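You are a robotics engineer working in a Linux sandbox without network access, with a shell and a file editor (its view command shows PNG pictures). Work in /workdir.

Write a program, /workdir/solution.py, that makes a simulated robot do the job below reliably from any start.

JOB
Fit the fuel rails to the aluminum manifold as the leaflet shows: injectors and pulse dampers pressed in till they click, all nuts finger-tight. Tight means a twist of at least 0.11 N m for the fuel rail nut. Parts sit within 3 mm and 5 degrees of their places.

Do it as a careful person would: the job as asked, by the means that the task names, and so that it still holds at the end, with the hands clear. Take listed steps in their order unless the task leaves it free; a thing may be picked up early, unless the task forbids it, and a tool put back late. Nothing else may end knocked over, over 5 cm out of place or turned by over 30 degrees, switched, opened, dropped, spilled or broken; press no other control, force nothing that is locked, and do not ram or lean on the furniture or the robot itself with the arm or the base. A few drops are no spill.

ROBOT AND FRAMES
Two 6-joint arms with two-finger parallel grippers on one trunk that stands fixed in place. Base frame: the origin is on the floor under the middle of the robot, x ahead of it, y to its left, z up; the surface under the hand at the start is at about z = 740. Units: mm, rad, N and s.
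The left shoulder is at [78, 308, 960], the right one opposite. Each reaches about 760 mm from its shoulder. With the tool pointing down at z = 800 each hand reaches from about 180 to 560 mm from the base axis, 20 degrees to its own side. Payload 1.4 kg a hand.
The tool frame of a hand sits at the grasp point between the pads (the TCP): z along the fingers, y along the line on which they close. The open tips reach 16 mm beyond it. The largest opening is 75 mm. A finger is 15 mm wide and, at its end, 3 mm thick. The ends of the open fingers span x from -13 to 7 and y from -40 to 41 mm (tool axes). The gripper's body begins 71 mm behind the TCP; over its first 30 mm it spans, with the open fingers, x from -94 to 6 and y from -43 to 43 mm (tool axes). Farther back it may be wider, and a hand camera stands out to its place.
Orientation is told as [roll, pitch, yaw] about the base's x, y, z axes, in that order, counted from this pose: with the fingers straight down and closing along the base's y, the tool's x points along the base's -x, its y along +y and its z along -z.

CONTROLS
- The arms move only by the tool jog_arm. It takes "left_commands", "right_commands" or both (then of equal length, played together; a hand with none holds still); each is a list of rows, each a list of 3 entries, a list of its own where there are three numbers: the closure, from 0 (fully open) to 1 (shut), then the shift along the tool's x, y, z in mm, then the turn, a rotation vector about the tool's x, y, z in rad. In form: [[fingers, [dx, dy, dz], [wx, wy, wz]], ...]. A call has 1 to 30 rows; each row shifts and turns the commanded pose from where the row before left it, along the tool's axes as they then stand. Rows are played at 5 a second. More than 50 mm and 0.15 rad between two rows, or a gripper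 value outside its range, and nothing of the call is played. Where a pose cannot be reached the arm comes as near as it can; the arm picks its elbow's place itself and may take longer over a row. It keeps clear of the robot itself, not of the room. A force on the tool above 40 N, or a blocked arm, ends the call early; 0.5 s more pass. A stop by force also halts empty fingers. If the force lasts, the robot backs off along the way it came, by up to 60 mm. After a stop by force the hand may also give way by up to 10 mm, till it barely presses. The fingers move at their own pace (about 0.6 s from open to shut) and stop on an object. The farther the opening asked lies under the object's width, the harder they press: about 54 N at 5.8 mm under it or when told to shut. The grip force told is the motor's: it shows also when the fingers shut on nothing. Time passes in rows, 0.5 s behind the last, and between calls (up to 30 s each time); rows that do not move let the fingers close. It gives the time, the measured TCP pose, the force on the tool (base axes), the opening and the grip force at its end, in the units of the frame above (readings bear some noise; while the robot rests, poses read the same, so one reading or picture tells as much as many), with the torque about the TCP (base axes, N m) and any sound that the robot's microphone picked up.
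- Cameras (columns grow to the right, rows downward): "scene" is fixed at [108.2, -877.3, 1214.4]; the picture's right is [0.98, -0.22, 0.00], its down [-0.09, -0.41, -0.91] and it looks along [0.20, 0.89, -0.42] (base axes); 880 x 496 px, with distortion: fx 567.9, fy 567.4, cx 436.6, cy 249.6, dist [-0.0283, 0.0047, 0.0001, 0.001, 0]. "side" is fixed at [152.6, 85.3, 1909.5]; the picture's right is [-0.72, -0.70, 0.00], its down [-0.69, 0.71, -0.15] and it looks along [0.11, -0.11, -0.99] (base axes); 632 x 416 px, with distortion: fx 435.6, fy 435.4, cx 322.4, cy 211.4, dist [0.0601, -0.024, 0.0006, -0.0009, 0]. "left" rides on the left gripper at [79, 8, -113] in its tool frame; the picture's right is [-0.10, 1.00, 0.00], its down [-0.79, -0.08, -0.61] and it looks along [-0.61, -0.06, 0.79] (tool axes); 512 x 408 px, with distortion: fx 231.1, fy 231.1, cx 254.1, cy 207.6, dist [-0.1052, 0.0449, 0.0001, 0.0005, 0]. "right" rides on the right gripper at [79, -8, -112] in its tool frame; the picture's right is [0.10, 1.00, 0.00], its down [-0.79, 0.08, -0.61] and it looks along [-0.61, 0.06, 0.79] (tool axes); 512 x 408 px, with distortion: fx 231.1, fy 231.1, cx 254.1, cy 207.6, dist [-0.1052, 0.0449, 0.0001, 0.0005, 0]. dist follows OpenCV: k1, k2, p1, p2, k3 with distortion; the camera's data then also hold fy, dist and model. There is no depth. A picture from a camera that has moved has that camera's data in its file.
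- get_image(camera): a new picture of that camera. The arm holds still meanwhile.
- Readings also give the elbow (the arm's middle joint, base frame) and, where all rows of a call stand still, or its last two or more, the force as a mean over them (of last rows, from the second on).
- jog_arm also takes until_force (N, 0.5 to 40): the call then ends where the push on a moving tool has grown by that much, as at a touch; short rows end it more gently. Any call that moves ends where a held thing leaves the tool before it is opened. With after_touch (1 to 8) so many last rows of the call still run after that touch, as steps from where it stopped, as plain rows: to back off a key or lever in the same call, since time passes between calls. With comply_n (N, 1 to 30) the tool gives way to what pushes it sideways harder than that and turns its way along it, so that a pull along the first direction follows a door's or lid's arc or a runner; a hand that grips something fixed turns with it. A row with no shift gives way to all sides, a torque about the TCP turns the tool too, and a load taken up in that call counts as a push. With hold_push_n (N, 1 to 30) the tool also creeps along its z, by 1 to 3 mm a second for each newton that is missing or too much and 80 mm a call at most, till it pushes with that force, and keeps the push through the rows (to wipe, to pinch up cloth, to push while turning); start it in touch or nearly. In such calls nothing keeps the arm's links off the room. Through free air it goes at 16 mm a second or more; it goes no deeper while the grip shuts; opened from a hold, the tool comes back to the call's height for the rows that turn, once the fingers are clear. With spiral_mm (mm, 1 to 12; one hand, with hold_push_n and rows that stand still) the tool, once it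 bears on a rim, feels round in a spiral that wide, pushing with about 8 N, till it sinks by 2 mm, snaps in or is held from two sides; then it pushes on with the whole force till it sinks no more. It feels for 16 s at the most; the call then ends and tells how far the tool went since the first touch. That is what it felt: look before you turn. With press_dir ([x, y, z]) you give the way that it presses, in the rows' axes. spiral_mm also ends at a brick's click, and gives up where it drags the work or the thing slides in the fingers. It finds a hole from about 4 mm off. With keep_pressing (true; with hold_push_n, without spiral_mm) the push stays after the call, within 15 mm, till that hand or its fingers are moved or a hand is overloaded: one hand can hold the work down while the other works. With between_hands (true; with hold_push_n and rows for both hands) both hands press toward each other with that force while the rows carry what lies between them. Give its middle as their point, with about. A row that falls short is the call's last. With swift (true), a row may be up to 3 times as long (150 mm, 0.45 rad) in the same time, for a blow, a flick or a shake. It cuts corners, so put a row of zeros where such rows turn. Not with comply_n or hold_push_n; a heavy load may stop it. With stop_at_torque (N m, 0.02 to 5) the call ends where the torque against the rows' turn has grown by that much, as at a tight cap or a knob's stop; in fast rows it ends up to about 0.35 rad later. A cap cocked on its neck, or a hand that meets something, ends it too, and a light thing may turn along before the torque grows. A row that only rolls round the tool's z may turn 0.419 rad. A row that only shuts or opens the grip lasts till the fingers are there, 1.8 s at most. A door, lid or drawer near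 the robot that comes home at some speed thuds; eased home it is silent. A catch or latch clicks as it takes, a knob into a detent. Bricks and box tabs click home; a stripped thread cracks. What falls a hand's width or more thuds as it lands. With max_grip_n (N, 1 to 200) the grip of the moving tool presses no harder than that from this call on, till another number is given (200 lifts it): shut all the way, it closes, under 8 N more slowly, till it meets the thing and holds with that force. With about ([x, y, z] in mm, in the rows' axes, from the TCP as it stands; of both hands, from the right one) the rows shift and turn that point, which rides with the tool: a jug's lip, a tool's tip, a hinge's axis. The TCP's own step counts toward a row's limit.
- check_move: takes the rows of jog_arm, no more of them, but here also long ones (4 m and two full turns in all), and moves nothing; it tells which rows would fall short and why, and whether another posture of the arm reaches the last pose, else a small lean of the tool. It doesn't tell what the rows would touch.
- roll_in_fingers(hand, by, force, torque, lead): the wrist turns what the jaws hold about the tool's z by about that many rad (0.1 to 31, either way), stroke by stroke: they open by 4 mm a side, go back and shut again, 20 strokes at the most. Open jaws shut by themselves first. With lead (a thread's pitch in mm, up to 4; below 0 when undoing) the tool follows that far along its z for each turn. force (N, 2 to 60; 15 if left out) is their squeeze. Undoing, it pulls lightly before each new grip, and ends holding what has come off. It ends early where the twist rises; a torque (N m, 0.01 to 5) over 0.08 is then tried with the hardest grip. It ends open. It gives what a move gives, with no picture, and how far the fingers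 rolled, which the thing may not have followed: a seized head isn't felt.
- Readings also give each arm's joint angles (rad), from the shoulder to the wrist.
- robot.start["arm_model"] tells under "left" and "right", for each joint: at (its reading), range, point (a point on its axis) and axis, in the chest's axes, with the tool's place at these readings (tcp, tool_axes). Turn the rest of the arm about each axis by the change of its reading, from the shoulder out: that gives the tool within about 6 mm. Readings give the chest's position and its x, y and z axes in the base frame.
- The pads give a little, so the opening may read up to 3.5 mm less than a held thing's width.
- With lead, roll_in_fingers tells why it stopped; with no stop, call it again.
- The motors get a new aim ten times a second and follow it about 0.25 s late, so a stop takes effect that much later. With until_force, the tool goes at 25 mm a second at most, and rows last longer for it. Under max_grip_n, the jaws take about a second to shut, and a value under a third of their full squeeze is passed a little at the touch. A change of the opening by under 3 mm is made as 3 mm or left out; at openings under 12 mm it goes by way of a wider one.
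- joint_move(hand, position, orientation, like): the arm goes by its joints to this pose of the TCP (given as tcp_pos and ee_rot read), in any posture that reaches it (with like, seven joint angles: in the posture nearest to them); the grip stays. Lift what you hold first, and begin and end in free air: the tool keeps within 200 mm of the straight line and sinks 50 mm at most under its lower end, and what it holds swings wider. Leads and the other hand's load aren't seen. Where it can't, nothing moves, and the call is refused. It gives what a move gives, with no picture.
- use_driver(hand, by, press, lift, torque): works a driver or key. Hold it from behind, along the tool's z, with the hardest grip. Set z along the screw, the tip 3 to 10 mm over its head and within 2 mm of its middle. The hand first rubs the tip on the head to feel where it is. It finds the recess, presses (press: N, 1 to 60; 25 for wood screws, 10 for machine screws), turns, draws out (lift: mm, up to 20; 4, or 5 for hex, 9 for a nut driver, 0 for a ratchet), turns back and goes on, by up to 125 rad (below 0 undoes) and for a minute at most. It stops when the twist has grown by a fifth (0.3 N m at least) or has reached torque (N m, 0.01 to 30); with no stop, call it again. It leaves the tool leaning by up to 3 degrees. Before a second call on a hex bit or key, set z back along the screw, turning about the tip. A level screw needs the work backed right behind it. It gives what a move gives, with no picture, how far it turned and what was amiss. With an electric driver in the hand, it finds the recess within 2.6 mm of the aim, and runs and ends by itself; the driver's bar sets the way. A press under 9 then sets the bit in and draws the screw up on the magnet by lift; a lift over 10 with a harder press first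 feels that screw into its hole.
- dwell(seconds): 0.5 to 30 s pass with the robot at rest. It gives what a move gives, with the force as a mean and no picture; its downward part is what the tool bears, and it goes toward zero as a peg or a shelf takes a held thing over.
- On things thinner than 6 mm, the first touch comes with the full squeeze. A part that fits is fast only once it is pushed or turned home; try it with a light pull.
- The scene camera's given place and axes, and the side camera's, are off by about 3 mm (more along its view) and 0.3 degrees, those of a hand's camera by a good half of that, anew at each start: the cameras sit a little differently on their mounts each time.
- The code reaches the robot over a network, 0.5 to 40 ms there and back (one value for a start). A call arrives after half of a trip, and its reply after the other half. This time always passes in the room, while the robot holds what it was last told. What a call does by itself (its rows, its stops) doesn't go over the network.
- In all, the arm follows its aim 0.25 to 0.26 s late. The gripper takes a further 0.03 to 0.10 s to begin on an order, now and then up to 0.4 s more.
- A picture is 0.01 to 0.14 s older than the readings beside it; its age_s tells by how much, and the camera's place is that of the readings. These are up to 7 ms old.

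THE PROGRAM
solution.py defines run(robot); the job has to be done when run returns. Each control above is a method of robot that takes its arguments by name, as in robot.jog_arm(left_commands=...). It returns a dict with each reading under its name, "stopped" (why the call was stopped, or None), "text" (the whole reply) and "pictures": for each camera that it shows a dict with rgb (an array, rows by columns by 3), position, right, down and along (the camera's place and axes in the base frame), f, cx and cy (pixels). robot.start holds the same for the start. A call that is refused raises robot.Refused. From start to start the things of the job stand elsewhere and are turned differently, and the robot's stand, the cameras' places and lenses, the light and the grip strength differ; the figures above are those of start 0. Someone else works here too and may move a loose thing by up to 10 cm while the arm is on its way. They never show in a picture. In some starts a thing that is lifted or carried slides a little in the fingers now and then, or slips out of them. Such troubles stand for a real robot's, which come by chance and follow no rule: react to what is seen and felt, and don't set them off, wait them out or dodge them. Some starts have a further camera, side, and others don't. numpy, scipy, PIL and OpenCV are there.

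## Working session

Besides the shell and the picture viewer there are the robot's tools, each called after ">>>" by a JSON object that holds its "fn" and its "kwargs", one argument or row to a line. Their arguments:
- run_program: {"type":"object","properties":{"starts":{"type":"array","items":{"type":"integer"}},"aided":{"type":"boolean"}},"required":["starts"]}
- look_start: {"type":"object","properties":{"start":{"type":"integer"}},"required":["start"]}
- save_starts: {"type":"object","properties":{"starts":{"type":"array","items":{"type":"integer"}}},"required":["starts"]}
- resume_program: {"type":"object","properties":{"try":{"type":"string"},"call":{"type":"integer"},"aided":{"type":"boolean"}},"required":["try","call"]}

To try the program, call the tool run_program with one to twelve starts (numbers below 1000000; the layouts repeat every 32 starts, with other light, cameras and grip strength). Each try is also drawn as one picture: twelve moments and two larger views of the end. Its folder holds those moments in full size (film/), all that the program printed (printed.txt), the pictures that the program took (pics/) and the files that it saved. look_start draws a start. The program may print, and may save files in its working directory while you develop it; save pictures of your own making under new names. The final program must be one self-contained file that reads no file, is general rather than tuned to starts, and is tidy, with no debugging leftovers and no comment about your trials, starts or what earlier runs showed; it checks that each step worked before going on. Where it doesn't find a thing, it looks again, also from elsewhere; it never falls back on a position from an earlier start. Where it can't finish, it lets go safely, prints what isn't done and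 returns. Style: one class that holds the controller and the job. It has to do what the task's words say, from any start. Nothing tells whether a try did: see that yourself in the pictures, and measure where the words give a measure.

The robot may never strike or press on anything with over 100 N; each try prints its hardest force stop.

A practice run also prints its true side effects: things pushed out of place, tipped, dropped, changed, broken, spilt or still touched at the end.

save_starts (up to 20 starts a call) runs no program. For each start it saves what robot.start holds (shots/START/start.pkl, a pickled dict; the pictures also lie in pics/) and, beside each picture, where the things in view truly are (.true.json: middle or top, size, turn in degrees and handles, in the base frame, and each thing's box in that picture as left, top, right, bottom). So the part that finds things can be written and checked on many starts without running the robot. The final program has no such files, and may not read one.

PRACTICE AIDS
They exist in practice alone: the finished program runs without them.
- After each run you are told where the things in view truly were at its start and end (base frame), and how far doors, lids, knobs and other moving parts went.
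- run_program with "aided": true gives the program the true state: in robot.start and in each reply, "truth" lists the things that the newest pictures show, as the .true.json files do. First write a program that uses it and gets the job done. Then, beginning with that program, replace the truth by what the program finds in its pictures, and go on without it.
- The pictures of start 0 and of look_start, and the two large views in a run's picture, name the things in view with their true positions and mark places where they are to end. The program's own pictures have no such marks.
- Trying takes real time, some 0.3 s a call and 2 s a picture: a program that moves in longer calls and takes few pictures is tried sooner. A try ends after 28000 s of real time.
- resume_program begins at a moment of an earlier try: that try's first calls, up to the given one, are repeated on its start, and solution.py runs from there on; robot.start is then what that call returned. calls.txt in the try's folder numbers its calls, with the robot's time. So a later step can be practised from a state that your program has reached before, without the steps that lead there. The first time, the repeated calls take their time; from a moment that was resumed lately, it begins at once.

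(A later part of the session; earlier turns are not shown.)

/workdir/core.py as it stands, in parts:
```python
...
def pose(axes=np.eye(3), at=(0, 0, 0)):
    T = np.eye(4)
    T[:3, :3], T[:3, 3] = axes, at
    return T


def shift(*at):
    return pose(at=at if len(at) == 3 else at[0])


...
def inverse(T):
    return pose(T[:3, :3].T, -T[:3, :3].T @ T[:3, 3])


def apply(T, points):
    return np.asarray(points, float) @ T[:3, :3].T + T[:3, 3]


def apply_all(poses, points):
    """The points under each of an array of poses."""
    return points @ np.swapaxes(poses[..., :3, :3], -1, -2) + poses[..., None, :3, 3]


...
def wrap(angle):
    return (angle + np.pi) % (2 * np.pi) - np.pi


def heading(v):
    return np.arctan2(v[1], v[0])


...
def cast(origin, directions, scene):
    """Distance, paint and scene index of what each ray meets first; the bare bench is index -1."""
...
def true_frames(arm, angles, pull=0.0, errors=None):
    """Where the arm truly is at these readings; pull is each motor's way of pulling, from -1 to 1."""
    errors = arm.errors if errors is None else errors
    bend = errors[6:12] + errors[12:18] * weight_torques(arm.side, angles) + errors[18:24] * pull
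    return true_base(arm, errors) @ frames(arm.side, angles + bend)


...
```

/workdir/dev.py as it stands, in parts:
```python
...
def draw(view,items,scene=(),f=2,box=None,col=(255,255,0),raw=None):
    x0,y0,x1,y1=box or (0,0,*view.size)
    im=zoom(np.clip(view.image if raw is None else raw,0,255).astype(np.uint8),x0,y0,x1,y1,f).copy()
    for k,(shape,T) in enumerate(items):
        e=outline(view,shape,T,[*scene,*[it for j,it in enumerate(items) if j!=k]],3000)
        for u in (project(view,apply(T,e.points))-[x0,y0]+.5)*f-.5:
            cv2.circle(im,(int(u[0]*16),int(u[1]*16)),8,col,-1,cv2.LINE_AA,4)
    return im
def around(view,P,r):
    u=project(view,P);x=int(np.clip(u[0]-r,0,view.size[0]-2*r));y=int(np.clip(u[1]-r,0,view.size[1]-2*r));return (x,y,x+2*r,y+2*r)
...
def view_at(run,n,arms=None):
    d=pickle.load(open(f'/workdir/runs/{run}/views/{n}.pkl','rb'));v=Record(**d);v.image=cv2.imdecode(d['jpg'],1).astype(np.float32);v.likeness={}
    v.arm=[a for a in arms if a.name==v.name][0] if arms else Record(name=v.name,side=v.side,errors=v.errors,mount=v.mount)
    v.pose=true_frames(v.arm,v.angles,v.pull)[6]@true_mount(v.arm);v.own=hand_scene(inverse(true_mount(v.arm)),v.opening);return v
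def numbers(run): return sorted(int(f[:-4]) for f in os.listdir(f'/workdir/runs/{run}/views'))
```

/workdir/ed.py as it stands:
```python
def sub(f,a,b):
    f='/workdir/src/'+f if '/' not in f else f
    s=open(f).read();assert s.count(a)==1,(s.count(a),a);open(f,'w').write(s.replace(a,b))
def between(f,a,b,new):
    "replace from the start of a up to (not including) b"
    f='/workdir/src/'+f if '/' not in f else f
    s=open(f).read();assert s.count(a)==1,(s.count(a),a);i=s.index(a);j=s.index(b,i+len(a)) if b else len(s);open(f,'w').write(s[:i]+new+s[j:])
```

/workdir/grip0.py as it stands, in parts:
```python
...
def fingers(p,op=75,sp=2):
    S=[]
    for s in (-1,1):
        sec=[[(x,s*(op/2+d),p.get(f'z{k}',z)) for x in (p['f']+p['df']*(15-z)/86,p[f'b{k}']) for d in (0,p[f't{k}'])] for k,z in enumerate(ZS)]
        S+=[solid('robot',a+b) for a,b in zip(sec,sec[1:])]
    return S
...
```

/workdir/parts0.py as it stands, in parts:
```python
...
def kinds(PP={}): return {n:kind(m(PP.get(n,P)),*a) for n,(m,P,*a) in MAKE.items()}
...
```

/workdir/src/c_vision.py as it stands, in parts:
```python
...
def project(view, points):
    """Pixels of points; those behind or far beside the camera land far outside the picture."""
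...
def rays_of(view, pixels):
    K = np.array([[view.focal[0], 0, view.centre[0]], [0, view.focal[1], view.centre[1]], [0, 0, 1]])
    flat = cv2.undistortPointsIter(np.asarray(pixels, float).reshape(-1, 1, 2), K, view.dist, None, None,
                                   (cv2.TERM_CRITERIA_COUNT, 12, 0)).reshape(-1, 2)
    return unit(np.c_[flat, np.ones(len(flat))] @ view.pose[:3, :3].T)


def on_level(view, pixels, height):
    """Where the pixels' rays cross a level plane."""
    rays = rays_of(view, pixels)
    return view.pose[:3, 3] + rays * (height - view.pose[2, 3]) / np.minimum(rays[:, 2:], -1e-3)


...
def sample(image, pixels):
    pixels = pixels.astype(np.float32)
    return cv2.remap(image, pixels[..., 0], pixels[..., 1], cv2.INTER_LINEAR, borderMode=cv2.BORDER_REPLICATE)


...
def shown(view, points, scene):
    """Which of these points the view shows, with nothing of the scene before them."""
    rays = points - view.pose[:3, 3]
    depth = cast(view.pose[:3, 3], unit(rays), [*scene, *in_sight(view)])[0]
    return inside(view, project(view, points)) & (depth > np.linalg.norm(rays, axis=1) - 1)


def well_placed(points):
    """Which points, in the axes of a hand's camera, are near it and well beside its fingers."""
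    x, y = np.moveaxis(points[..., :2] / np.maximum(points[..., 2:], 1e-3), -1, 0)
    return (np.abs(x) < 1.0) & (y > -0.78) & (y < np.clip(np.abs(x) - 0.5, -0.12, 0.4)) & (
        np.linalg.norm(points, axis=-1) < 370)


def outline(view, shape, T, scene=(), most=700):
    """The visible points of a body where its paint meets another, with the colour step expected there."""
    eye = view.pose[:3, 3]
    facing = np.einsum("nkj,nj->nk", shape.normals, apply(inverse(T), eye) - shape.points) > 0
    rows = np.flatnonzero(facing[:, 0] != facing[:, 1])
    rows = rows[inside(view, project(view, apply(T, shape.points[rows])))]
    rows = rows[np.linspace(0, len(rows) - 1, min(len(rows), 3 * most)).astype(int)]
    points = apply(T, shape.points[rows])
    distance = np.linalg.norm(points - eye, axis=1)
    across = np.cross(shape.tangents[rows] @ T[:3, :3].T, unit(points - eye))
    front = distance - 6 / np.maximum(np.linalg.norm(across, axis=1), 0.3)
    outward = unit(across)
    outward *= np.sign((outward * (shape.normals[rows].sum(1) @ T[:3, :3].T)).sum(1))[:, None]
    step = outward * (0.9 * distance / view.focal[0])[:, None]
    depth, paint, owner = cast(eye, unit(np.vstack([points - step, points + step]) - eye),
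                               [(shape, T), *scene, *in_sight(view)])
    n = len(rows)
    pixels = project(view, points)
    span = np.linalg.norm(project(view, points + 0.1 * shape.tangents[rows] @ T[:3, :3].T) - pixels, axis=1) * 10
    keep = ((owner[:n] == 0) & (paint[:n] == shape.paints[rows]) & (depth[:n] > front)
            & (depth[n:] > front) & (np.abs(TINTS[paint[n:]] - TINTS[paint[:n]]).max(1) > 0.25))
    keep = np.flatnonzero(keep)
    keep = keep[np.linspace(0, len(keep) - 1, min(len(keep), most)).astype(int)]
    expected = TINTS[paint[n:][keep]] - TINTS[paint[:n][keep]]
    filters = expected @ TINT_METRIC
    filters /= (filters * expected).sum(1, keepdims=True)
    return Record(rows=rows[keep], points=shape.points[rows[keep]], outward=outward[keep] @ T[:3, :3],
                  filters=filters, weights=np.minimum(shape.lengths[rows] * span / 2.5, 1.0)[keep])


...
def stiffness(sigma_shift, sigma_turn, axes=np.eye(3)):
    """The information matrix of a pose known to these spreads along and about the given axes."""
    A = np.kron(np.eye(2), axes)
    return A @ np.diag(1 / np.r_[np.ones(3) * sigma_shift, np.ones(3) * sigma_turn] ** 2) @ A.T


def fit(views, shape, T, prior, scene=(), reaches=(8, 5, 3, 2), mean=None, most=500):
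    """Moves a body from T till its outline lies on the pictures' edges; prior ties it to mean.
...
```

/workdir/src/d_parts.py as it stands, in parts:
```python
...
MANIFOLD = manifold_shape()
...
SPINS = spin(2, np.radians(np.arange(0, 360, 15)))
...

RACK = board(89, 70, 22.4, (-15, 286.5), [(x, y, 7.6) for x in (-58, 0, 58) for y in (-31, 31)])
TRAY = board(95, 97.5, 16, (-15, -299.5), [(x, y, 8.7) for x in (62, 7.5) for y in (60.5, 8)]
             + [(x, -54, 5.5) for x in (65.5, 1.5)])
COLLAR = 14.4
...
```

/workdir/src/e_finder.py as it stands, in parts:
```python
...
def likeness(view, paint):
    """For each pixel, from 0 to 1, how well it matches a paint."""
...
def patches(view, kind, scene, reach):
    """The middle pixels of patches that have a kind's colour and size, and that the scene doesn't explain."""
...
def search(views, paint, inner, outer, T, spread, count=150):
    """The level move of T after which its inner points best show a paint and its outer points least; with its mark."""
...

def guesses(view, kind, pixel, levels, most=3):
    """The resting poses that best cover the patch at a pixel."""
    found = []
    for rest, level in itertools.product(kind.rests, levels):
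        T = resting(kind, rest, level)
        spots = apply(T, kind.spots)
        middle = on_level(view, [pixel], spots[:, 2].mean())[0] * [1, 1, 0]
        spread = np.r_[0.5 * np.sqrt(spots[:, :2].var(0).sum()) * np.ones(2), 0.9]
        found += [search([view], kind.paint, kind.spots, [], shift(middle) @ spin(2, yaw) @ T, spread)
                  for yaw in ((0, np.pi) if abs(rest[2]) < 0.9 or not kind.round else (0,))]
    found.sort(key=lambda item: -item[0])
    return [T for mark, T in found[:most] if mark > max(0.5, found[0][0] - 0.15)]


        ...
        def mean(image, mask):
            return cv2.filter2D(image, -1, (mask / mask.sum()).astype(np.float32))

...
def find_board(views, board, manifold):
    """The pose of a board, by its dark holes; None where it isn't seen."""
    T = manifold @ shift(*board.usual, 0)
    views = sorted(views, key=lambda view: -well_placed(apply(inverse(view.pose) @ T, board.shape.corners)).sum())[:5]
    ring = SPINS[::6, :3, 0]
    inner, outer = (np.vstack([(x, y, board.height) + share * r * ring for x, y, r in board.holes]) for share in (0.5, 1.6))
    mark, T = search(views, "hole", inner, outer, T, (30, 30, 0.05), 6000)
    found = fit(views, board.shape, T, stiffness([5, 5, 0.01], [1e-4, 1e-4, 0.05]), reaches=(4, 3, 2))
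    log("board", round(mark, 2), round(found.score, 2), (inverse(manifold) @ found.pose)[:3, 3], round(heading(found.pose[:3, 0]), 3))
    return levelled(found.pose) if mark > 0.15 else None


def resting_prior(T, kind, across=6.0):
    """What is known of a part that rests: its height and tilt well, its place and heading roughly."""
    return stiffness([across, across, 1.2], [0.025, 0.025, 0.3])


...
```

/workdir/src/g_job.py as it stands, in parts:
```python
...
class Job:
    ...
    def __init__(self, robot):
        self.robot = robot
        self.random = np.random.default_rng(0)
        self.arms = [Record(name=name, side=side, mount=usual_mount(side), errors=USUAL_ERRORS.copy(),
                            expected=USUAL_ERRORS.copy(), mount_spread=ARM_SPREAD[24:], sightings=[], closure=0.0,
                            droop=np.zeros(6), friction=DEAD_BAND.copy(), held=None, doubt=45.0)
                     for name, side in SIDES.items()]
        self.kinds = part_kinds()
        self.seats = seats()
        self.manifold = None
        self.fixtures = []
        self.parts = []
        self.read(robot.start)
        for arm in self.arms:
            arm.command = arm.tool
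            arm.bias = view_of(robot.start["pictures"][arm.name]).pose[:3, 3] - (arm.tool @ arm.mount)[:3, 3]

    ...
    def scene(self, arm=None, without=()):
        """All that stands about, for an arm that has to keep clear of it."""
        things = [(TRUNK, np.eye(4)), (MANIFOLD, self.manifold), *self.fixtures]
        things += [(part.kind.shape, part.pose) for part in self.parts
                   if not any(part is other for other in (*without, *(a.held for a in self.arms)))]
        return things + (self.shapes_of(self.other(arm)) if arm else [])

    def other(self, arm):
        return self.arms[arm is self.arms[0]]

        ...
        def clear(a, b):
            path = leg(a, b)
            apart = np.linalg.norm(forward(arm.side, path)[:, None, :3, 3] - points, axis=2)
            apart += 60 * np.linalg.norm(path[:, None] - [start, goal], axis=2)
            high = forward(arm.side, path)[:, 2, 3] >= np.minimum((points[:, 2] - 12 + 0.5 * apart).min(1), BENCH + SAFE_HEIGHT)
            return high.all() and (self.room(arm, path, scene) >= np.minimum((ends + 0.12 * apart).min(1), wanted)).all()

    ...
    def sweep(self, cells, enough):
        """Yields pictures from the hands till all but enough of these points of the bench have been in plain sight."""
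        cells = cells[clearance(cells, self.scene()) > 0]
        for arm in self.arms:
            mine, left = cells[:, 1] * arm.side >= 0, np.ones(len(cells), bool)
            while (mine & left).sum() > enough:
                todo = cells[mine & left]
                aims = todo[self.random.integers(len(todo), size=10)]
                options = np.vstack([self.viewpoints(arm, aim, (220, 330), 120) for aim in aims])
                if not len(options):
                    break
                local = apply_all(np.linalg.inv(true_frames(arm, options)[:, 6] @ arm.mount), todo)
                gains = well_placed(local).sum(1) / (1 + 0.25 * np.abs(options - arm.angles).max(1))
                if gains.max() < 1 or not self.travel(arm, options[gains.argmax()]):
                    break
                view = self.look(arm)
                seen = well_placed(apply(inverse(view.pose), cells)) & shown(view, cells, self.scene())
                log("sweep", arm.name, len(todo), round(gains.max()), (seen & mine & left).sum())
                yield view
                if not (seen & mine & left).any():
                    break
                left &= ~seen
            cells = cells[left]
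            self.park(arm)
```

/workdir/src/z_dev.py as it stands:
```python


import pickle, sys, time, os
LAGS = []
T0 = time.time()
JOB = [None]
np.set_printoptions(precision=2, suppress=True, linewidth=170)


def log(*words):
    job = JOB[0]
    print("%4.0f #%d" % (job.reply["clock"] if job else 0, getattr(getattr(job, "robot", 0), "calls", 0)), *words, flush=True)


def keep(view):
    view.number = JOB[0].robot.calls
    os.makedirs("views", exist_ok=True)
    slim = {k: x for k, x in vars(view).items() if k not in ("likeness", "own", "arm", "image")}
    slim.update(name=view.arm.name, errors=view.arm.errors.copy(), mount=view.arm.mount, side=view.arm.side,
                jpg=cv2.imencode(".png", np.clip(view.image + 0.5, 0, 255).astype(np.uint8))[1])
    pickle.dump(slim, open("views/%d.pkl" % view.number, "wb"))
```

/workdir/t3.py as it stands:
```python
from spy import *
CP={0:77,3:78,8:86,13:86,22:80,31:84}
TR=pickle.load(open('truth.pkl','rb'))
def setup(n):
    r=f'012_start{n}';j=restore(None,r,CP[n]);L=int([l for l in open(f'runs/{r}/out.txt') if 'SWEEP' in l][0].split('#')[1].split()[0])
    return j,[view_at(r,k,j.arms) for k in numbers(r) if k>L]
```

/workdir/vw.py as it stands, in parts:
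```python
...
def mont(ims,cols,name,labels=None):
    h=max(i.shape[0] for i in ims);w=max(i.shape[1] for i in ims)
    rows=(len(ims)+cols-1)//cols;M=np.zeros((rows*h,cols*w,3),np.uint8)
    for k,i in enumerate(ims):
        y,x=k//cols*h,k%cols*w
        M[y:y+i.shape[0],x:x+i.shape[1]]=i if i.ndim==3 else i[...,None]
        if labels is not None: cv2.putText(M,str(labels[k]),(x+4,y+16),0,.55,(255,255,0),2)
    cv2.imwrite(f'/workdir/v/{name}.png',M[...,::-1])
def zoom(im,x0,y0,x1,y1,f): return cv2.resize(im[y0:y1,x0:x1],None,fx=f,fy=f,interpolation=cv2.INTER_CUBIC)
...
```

View /workdir/v/a.png

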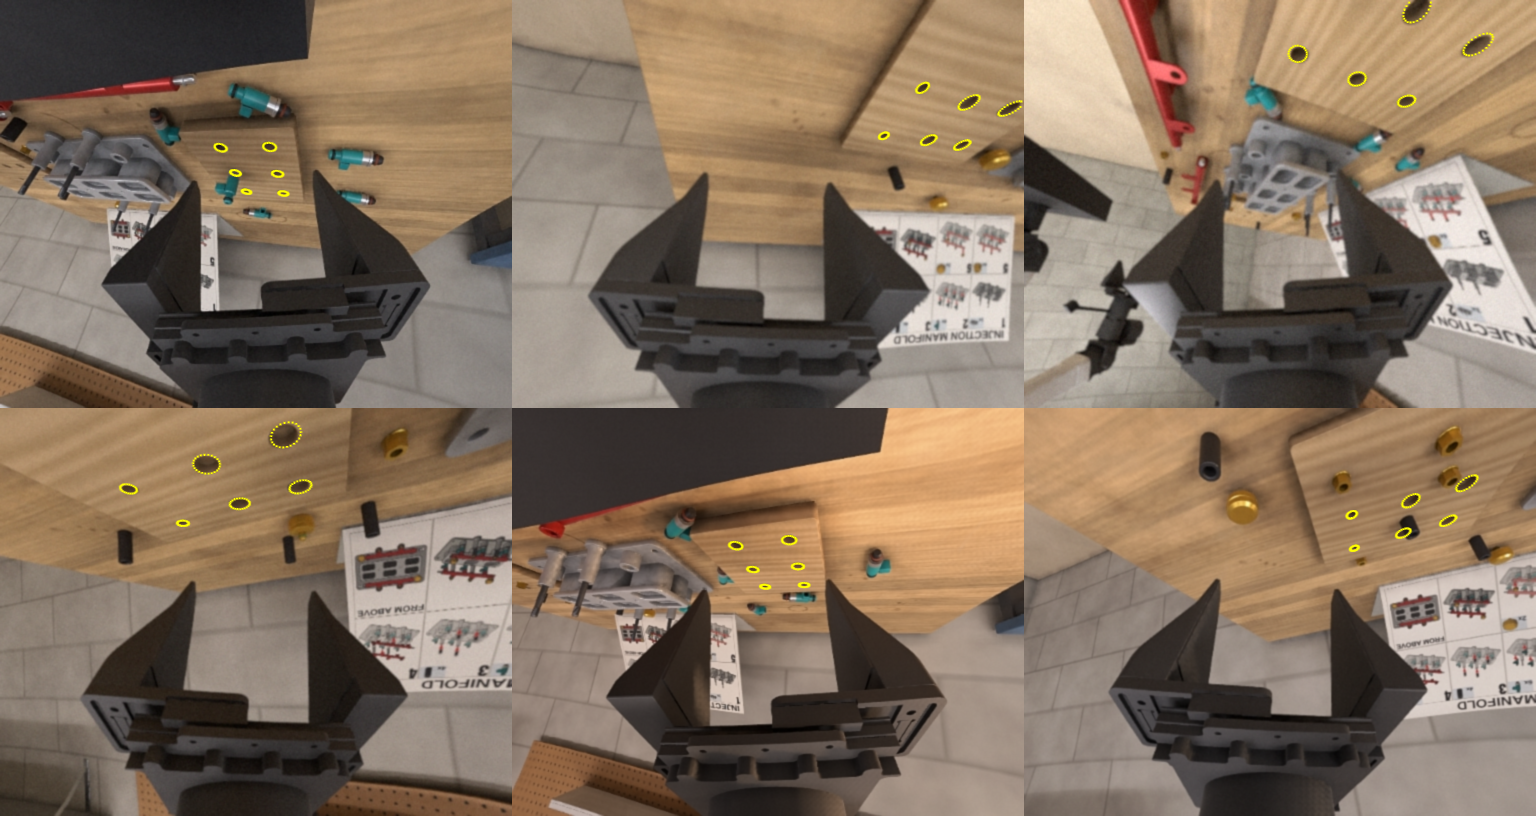

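```bash
cd /workdir && export OMP_NUM_THREADS=1 && python - <<'E'
from ed import *
between('c_vision.py','def well_placed(','def outline(','''def well_placed(cameras, points):
    """For any array of poses of a hand's camera, which points lie near it, well below it and beside its fingers."""
    local = apply_all(np.linalg.inv(cameras), points)
    x, y = np.moveaxis(local[..., :2] / np.maximum(local[..., 2:], 1e-3), -1, 0)
    distance = np.linalg.norm(local, axis=-1)
    steep = cameras[..., None, 2, 3] - points[:, 2] > 0.62 * distance
    return (np.abs(x) < 1.0) & (y > -0.78) & (y < np.clip(np.abs(x) - 0.5, -0.12, 0.4)) & (distance < 380) & steep


''')
sub('g_job.py','''                local = apply_all(np.linalg.inv(true_frames(arm, options)[:, 6] @ arm.mount), todo)
                gains = well_placed(local).sum(1) / (1 + 0.25 * np.abs(options - arm.angles).max(1))
''','''                gains = well_placed(true_frames(arm, options)[:, 6] @ arm.mount, todo).sum(1)
                gains = gains / (1 + 0.25 * np.abs(options - arm.angles).max(1))
''')
sub('g_job.py','well_placed(apply(inverse(view.pose), cells))','well_placed(view.pose, cells)')
sub('e_finder.py','well_placed(apply(inverse(view.pose) @ T, board.shape.corners))','well_placed(view.pose, apply(T, board.shape.corners))')
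sub('d_parts.py','(-15, 286.5)','(-16, 292)')
sub('d_parts.py','(-15, -299.5)','(-16, -300)')
sub('g_job.py','''        self.fixtures = []
''','''        self.fixtures = []
        self.boards = []
''')
sub('g_job.py','things = [(TRUNK, np.eye(4)), (MANIFOLD, self.manifold), *self.fixtures]','''things = [(TRUNK, np.eye(4)), (MANIFOLD, self.manifold), *self.fixtures]
        things += [(board.shape, T) for board, T in self.boards]''')
open('src/g_job.py','a').write('''
    def levels_at(self, point, doubt=10.0):
        """The heights of the surfaces on which something may rest near a point."""
        for board, T in self.boards:
            within = (board.half - np.abs(apply(inverse(T), point)[:2])).min()
            if within > -doubt:
                return [BENCH + board.height] + [BENCH] * int(within < doubt)
        return [BENCH]

    def sockets(self, kind):
        """The poses in which a part of this kind stands in a hole of a board."""
        sunk = {"injector": (RACK, 7.6, COLLAR), "spacer": (TRAY, 8.7, 14.0), "damper": (TRAY, 5.5, 9.9)}
        return [T @ shift(x, y, board.height - sunk[kind.name][2]) for board, T in self.boards for x, y, r in board.holes
                if kind.name in sunk and board is sunk[kind.name][0] and r == sunk[kind.name][1]]

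    def identify(self, view, kind, pixel, scene, known=()):
        """The resting pose of a part that best explains the patch at a pixel, as a fit; None if none does."""
        spot = on_level(view, [pixel], BENCH + 20)[0]
        tries = [*known, *guesses(view, kind, pixel, self.levels_at(spot, 20))]
        for T in self.sockets(kind):
            if np.linalg.norm(project(view, apply(T, kind.spots.mean(0))) - pixel) < 14:
                tries.append(max((search([view], kind.paint, kind.spots, [], T @ half, (1.5, 1.5, 1)) for half in SPINS[::12]),
                                 key=lambda item: item[0])[1])
        fits = [fit([view], kind.shape, T, resting_prior(T, kind), scene, (5, 3, 2, 2), most=200) for T in tries]
        for found in fits:
            found.cover = cover(view, kind, found.pose, scene)
            found.merit = found.score * found.cover * min(found.count / 12, 1)
        return max(fits, key=lambda found: found.merit, default=None)

    def notice(self, view, reach=380.0):
        """Adds the parts that a picture newly shows, and forgets those that it shows to be gone."""
        for part in self.loose():
            spots = apply(part.pose, part.kind.spots)
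            if well_placed(view.pose, spots).all() and shown(view, spots, self.scene(without=[part])).all():
                mark = search([view], part.kind.paint, part.kind.spots, [], part.pose, (3, 3, 0.05), 40)[0]
                if mark < 0.3:
                    log("gone", part.kind.name, part.pose[:3, 3], round(mark, 2))
                    self.parts = [other for other in self.parts if other is not part]
        for kind in self.kinds.values():
            for pixel in patches(view, kind, self.scene(), reach):
                scene = self.scene()
                if cast(view.pose[:3, 3], rays_of(view, [pixel]), scene)[1][0] == PAINT[kind.paint]:
                    continue
                rivals = [other for other in self.kinds.values() if other.paint == kind.paint]
                fits = [(self.identify(view, rival, pixel, scene), rival) for rival in rivals]
                found, rival = max(fits, key=lambda item: item[0].merit if item[0] else 0)
                if found:
                    DEBUG.append((view, rival, found))
                if found and found.merit > 0.3:
                    self.parts.append(Record(kind=rival, pose=found.pose, seat=None, merit=found.merit))

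    def loose(self, kind=None):
        return [part for part in self.parts if part.seat is None and kind in (None, part.kind)
                and not any(part is arm.held for arm in self.arms)]
''')
sub('g_job.py','kind in (None, part.kind)','(kind is None or part.kind is kind)')
sub('z_dev.py','LAGS = []','DEBUG = []')
sub('e_finder.py','def guesses(','''def cover(view, kind, T, scene):
    """How much of the part's colour shows where it should."""
    spots = apply(T, kind.spots)
    pixels = project(view, spots[shown(view, spots, scene)])
    return sample(likeness(view, kind.paint), pixels[None]).mean() if len(pixels) > 8 else 0.0


def guesses(''')
open('t3.py','a').write('''
def report(j,n):
    out=[];used=set();ds=[]
    for t in TR[n]:
        k=[x for x in ('injector','spacer','nut','damper','rail') if x in t['name']][0];c=np.array(t['centre'])
        D=[(np.linalg.norm(apply(p.pose,[0,0,p.kind.shape.middle[2]])-c),i) for i,p in enumerate(j.parts) if p.kind.name==k]
        d,i=min(D,default=(999,0))
        if d>25: out.append(f'MISS {k} {c}');continue
        used.add(i);p=j.parts[i];tilt=np.degrees(np.arccos(np.clip(p.pose[2,2],-1,1)));ds.append(round(d))
        if abs(tilt-t['tilt'])>20 and not(k=='spacer' and tilt>160): out.append(f'TILT {k} {c} {t["tilt"]} {tilt:.0f} m{p.merit:.2f}')
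        elif k in('injector','rail') and t['tilt']<20 and abs(wrap(heading(p.pose[:3,0])-np.radians(t['yaw'])))>.2: out.append(f'YAW {k} {c} {t["yaw"]} {np.degrees(heading(p.pose[:3,0])):.0f}')
    for i,p in enumerate(j.parts):
        if i not in used: out.append(f'extra {p.kind.name} {p.pose[:3,3].round()} t{np.degrees(np.arccos(np.clip(p.pose[2,2],-1,1))):.0f} m{p.merit:.2f}')
    print(n,ds,'; '.join(out))
''')
E
python - <<'E'
from t3 import *
ims=[];L=[]
lg=core.log
for n in CP:
    j,V=setup(n);t=time.time();core.log=lambda *a:0
    j.boards=[(b,find_board(V,b,j.manifold)) for b in (RACK,TRAY)];core.log=lg
    print([fit(V,b.shape,T,stiffness([5,5,5],[1e-4,1e-4,.05]),reaches=(5,4,3,2)).pose[2,3].round(1) for b,T in j.boards])
    core.DEBUG.clear()
    for v in V: j.notice(v)
    report(j,n);print(round(time.time()-t),len(core.DEBUG))
    if n in(0,8,13):
      for v,k,f in core.DEBUG:
        ims.append(draw(v,[(k.shape,f.pose)],f=2,box=around(v,apply(f.pose,k.shape.middle),32)));L.append(f'{k.name[:1]} {f.score:.2f} {f.cover:.2f}')
mont(ims[:120],14,'a',L)
E
```

```text
[np.float64(738.1), np.float64(738.2)]
   0 #0 gone spacer [388.6  578.73 747.73] 0.0
0 [14, 7, 3, 22, 8, 1, 6, 5, 8] MISS spacer [ 225. -273.  758.]; MISS spacer [ 182. -139.  758.]; MISS spacer [273. -24. 758.]; MISS spacer [ 511. -248.  758.]; MISS rail [ 230. -103.  761.]; MISS injector [303. 241. 749.]; MISS injector [385. 305. 780.]; TILT nut [ 319. -246.  761.] 0 82 m0.64; TILT nut [ 314. -395.  745.] 0 82 m0.63; TILT nut [ 337. -125.  745.] 0 82 m0.64; extra spacer [226. 423. 748.] t90 m0.31; extra damper [588. -88. 755.] t90 m0.52; extra damper [ 445. -131.  740.] t0 m0.66
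3 23
[np.float64(737.8), np.float64(738.4)]
3 [4, 16, 10, 9, 3, 4, 5, 9] MISS spacer [ 439. -451.  758.]; MISS spacer [ 571. -319.  758.]; MISS spacer [ 250. -318.  758.]; MISS rail [204. 352. 761.]; MISS injector [283. 380. 749.]; MISS injector [592.  47. 749.]; MISS injector [384. 397. 749.]; MISS injector [224. 130. 749.]; TILT nut [ 333. -274.  761.] 0 82 m0.63; TILT nut [ 475. -449.  745.] 0 82 m0.52; extra rail [220. 330. 740.] t0 m0.41; extra nut [ 336. -270.  767.] t180 m0.66; extra damper [ 365. -178.  767.] t180 m0.72; extra damper [ 204. -332.  767.] t180 m0.65; extra damper [ 200. -335.  740.] t0 m0.60
4 34
[np.float64(736.9), np.float64(738.1)]
8 [22, 7, 13, 3, 14, 8, 7, 11, 6] MISS spacer [ 330. -226.  758.]; MISS spacer [ 700. -286.  758.]; MISS spacer [ 751. -386.  758.]; MISS spacer [ 624. -555.  758.]; MISS injector [386. 259. 749.]; MISS injector [544. 341. 749.]; MISS injector [690. -66. 749.]; extra nut [ 323. -161.  748.] t82 m0.62; extra damper [ 471. -286.  740.] t0 m0.74; extra nut [ 593. -293.  748.] t82 m0.65; extra damper [ 690. -367.  767.] t180 m0.68; extra nut [ 479. -273.  740.] t0 m0.68
4 36
[np.float64(738.3), np.float64(737.7)]
13 [15, 13, 8, 8, 8, 7] MISS spacer [ 271. -404.  758.]; MISS spacer [ 252. -227.  758.]; MISS spacer [ 423. -240.  760.]; MISS spacer [ 537. -117.  758.]; MISS rail [219. 253. 761.]; MISS injector [421. 251. 749.]; MISS injector [297. 257. 749.]; MISS injector [417. 476. 749.]; MISS injector [571.  53. 749.]; MISS injector [595. 244. 749.]; extra rail [237. 222. 740.] t0 m0.48; extra damper [ 328. -412.  740.] t0 m0.94; extra nut [ 495. -299.  748.] t82 m0.55; extra nut [ 511. -305.  748.] t82 m0.67; extra damper [599. -74. 767.] t180 m0.66
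4 28
[np.float64(738.3), np.float64(739.4)]
22 [13, 7, 5, 4, 4, 2, 6] MISS spacer [ 420. -385.  758.]; MISS spacer [542. -30. 758.]; MISS spacer [ 411. -348.  758.]; MISS spacer [ 311. -341.  758.]; MISS rail [ 206. -123.  761.]; MISS injector [523. 380. 749.]; MISS injector [544. 309. 749.]; MISS injector [556. 156. 749.]; MISS injector [206. 528. 749.]; TILT nut [193.  64. 745.] 0 180 m0.36; extra damper [547.   9. 767.] t180 m0.86; extra damper [ 635. -171.  740.] t0 m0.83
4 27
[np.float64(737.9), np.float64(737.4)]
31 [19, 11, 1, 3, 8, 7, 7, 7] MISS spacer [ 711. -140.  758.]; MISS spacer [382. 171. 758.]; MISS spacer [ 611. -356.  758.]; MISS spacer [547. -82. 758.]; MISS rail [351. 347. 761.]; MISS injector [518. 550. 749.]; MISS injector [676. 329. 749.]; MISS injector [423. 492. 749.]; TILT nut [323. 136. 745.] 0 180 m0.59; extra rail [369. 320. 740.] t0 m0.33; extra damper [ 534. -344.  740.] t0 m0.32; extra damper [ 674. -280.  767.] t180 m0.51; extra spacer [ 176. -440.  740.] t0 m0.35; extra nut [ 482. -164.  756.] t0 m0.46
4 36
```

View /workdir/v/a.png

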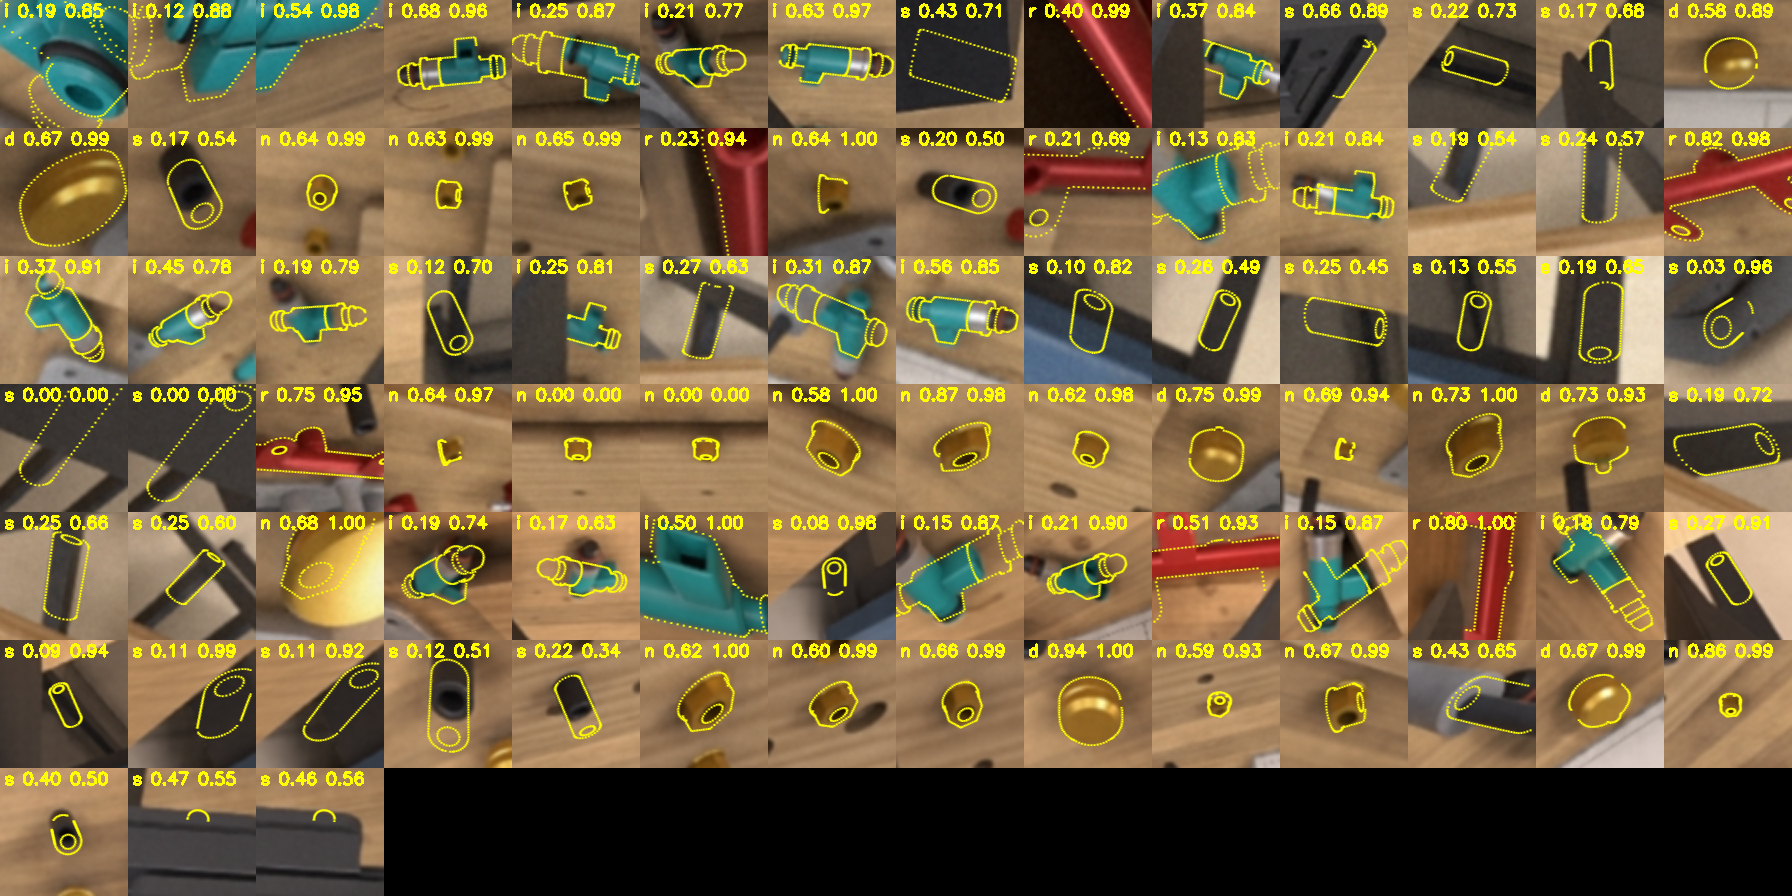

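```bash
cd /workdir && export OMP_NUM_THREADS=1 && python - <<'E'
from t3 import *
ims=[];L=[]
for n in CP:
    j,V=setup(n)
    for t in TR[n]:
        if 'spacer' not in t['name']: continue
        c=np.array(t['centre'])-[0,0,1];W=[v for v in V if well_placed(v.pose,c[None])[0] and shown(v,c[None],j.scene())[0]]
        for v in W[:1]:
            x0,y0,x1,y1=around(v,c,32);im=v.image[y0:y1,x0:x1];w=np.exp(v.wood)-10
            g=np.log(im+10)-v.wood;warm=(im[...,0]+3)/(im[...,2]+3)/np.exp(v.wood[0]-v.wood[2])
            ims+=[zoom(u8(v,1.5),x0,y0,x1,y1,2),cv2.resize(np.clip(np.dstack([likeness(v,'black')[y0:y1,x0:x1]*255,warm*200-50,(g.mean(2)+2)*120]),0,255).astype(np.uint8),None,fx=2,fy=2,interpolation=0)];L+=[n,'']
            u=project(v,c).astype(int);p=v.image[u[1]-6:u[1]+7,u[0]-6:u[0]+7].reshape(-1,3);p=p[np.argsort(p.sum(1))[:60]].mean(0)
            if len(ims)%6==0: print(n,p.round(),w.round(),end=';')
mont(ims,12,'a',L)
E
```

```text
Traceback (most recent call last):
  File "<stdin>", line 7, in <module>
  File "/workdir/core.py", line 1173, in scene
    things += [(board.shape, T) for board, T in self.boards]
                                                ^^^^^^^^^^^
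AttributeError: 'Job' object has no attribute 'boards'
```

View /workdir/v/a.png

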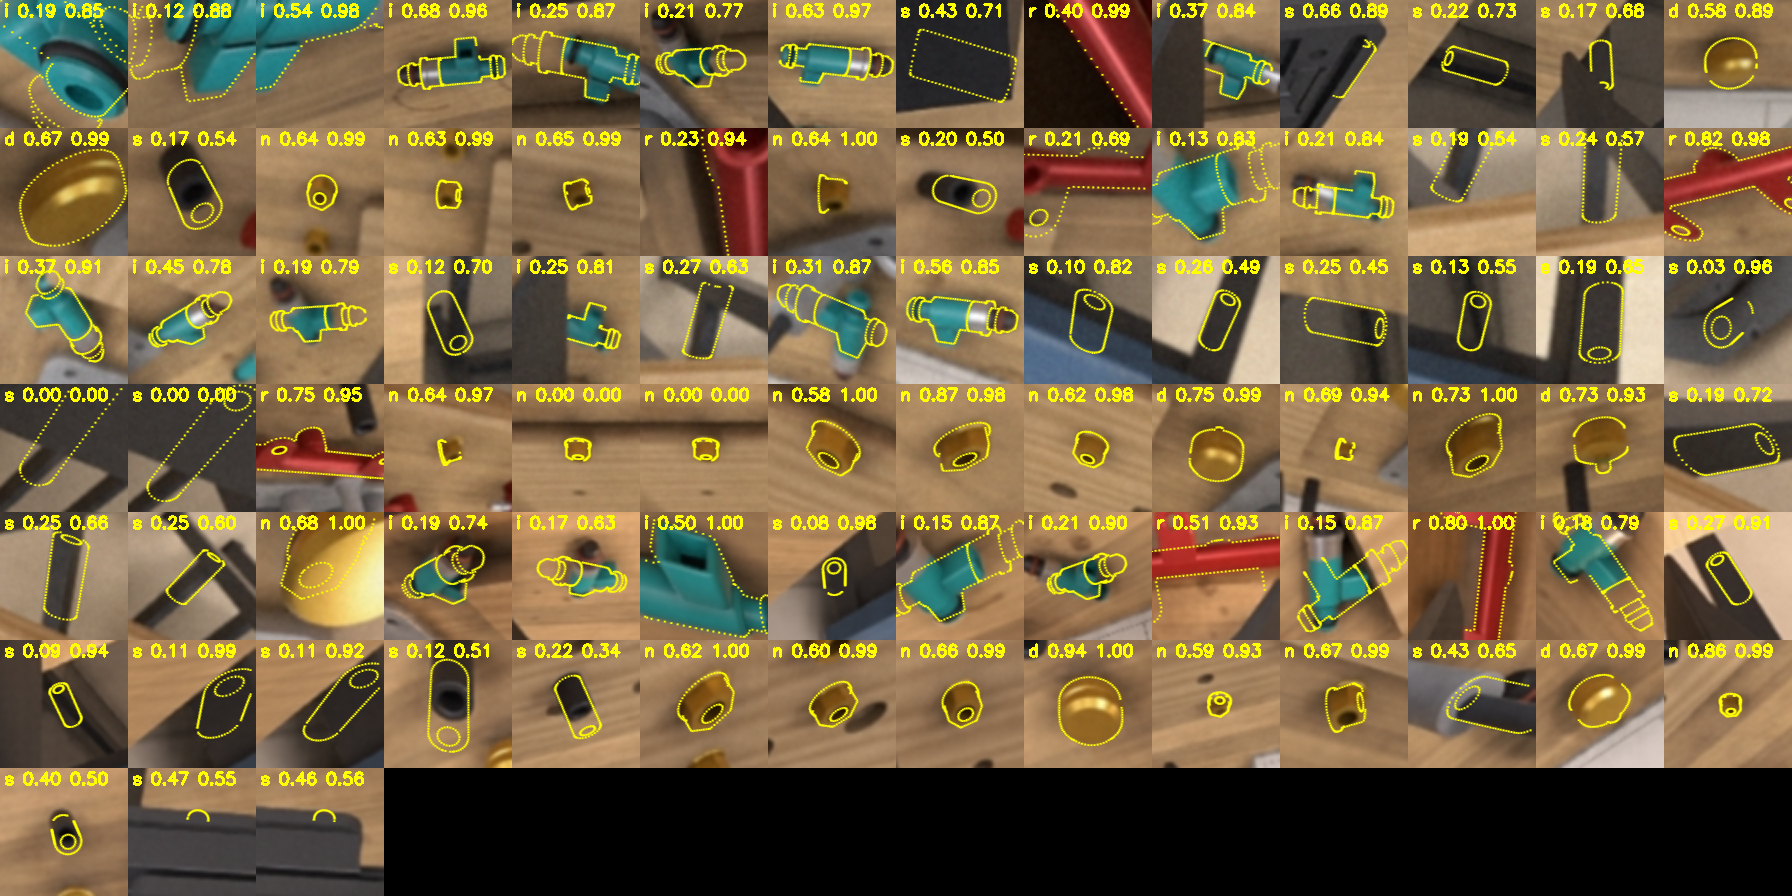

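```bash
cd /workdir && export OMP_NUM_THREADS=1 && rm v/a.png && python - <<'E'
from ed import *
sub('/workdir/t3.py',"    return j,[view_at(r,k,j.arms) for k in numbers(r) if k>L]","""    V=[view_at(r,k,j.arms) for k in numbers(r) if k>L];lg=core.log;core.log=lambda *a:0
    j.boards=[(b,find_board(V,b,j.manifold)) for b in (RACK,TRAY)];core.log=lg
    return j,V""")
E
python - <<'E'
from t3 import *
ims=[];L=[]
for n in CP:
    j,V=setup(n)
    for t in TR[n]:
        if 'spacer' not in t['name']: continue
        c=np.array(t['centre'])-[0,0,1];W=[v for v in V if well_placed(v.pose,c[None])[0] and shown(v,c[None],j.scene())[0]]
        for v in W[:1]:
            x0,y0,x1,y1=around(v,c,32);im=v.image[y0:y1,x0:x1];w=np.exp(v.wood)-10
            g=np.log(im+10)-v.wood;warm=(im[...,0]+3)/(im[...,2]+3)/np.exp(v.wood[0]-v.wood[2])
            ims+=[zoom(u8(v,1.5),x0,y0,x1,y1,2),cv2.resize(np.clip(likeness(v,'black')[y0:y1,x0:x1]*255,0,255).astype(np.uint8),None,fx=2,fy=2,interpolation=0)];L+=[n,'']
            u=project(v,c).astype(int);p=v.image[u[1]-6:u[1]+7,u[0]-6:u[0]+7].reshape(-1,3);p=p[np.argsort(p.sum(1))[:60]].mean(0)
            if len(ims)%4==0: print(n,p.round(),w.round(),end=';')
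mont(ims,12,'a',L)
E
```

```text
0 [32. 27. 22.] [149. 120.  87.];8 [37. 28. 22.] [162. 128.  89.];13 [43. 33. 26.] [171. 135.  97.];22 [33. 27. 23.] [171. 138. 100.];31 [64. 56. 48.] [181. 146. 106.];
```

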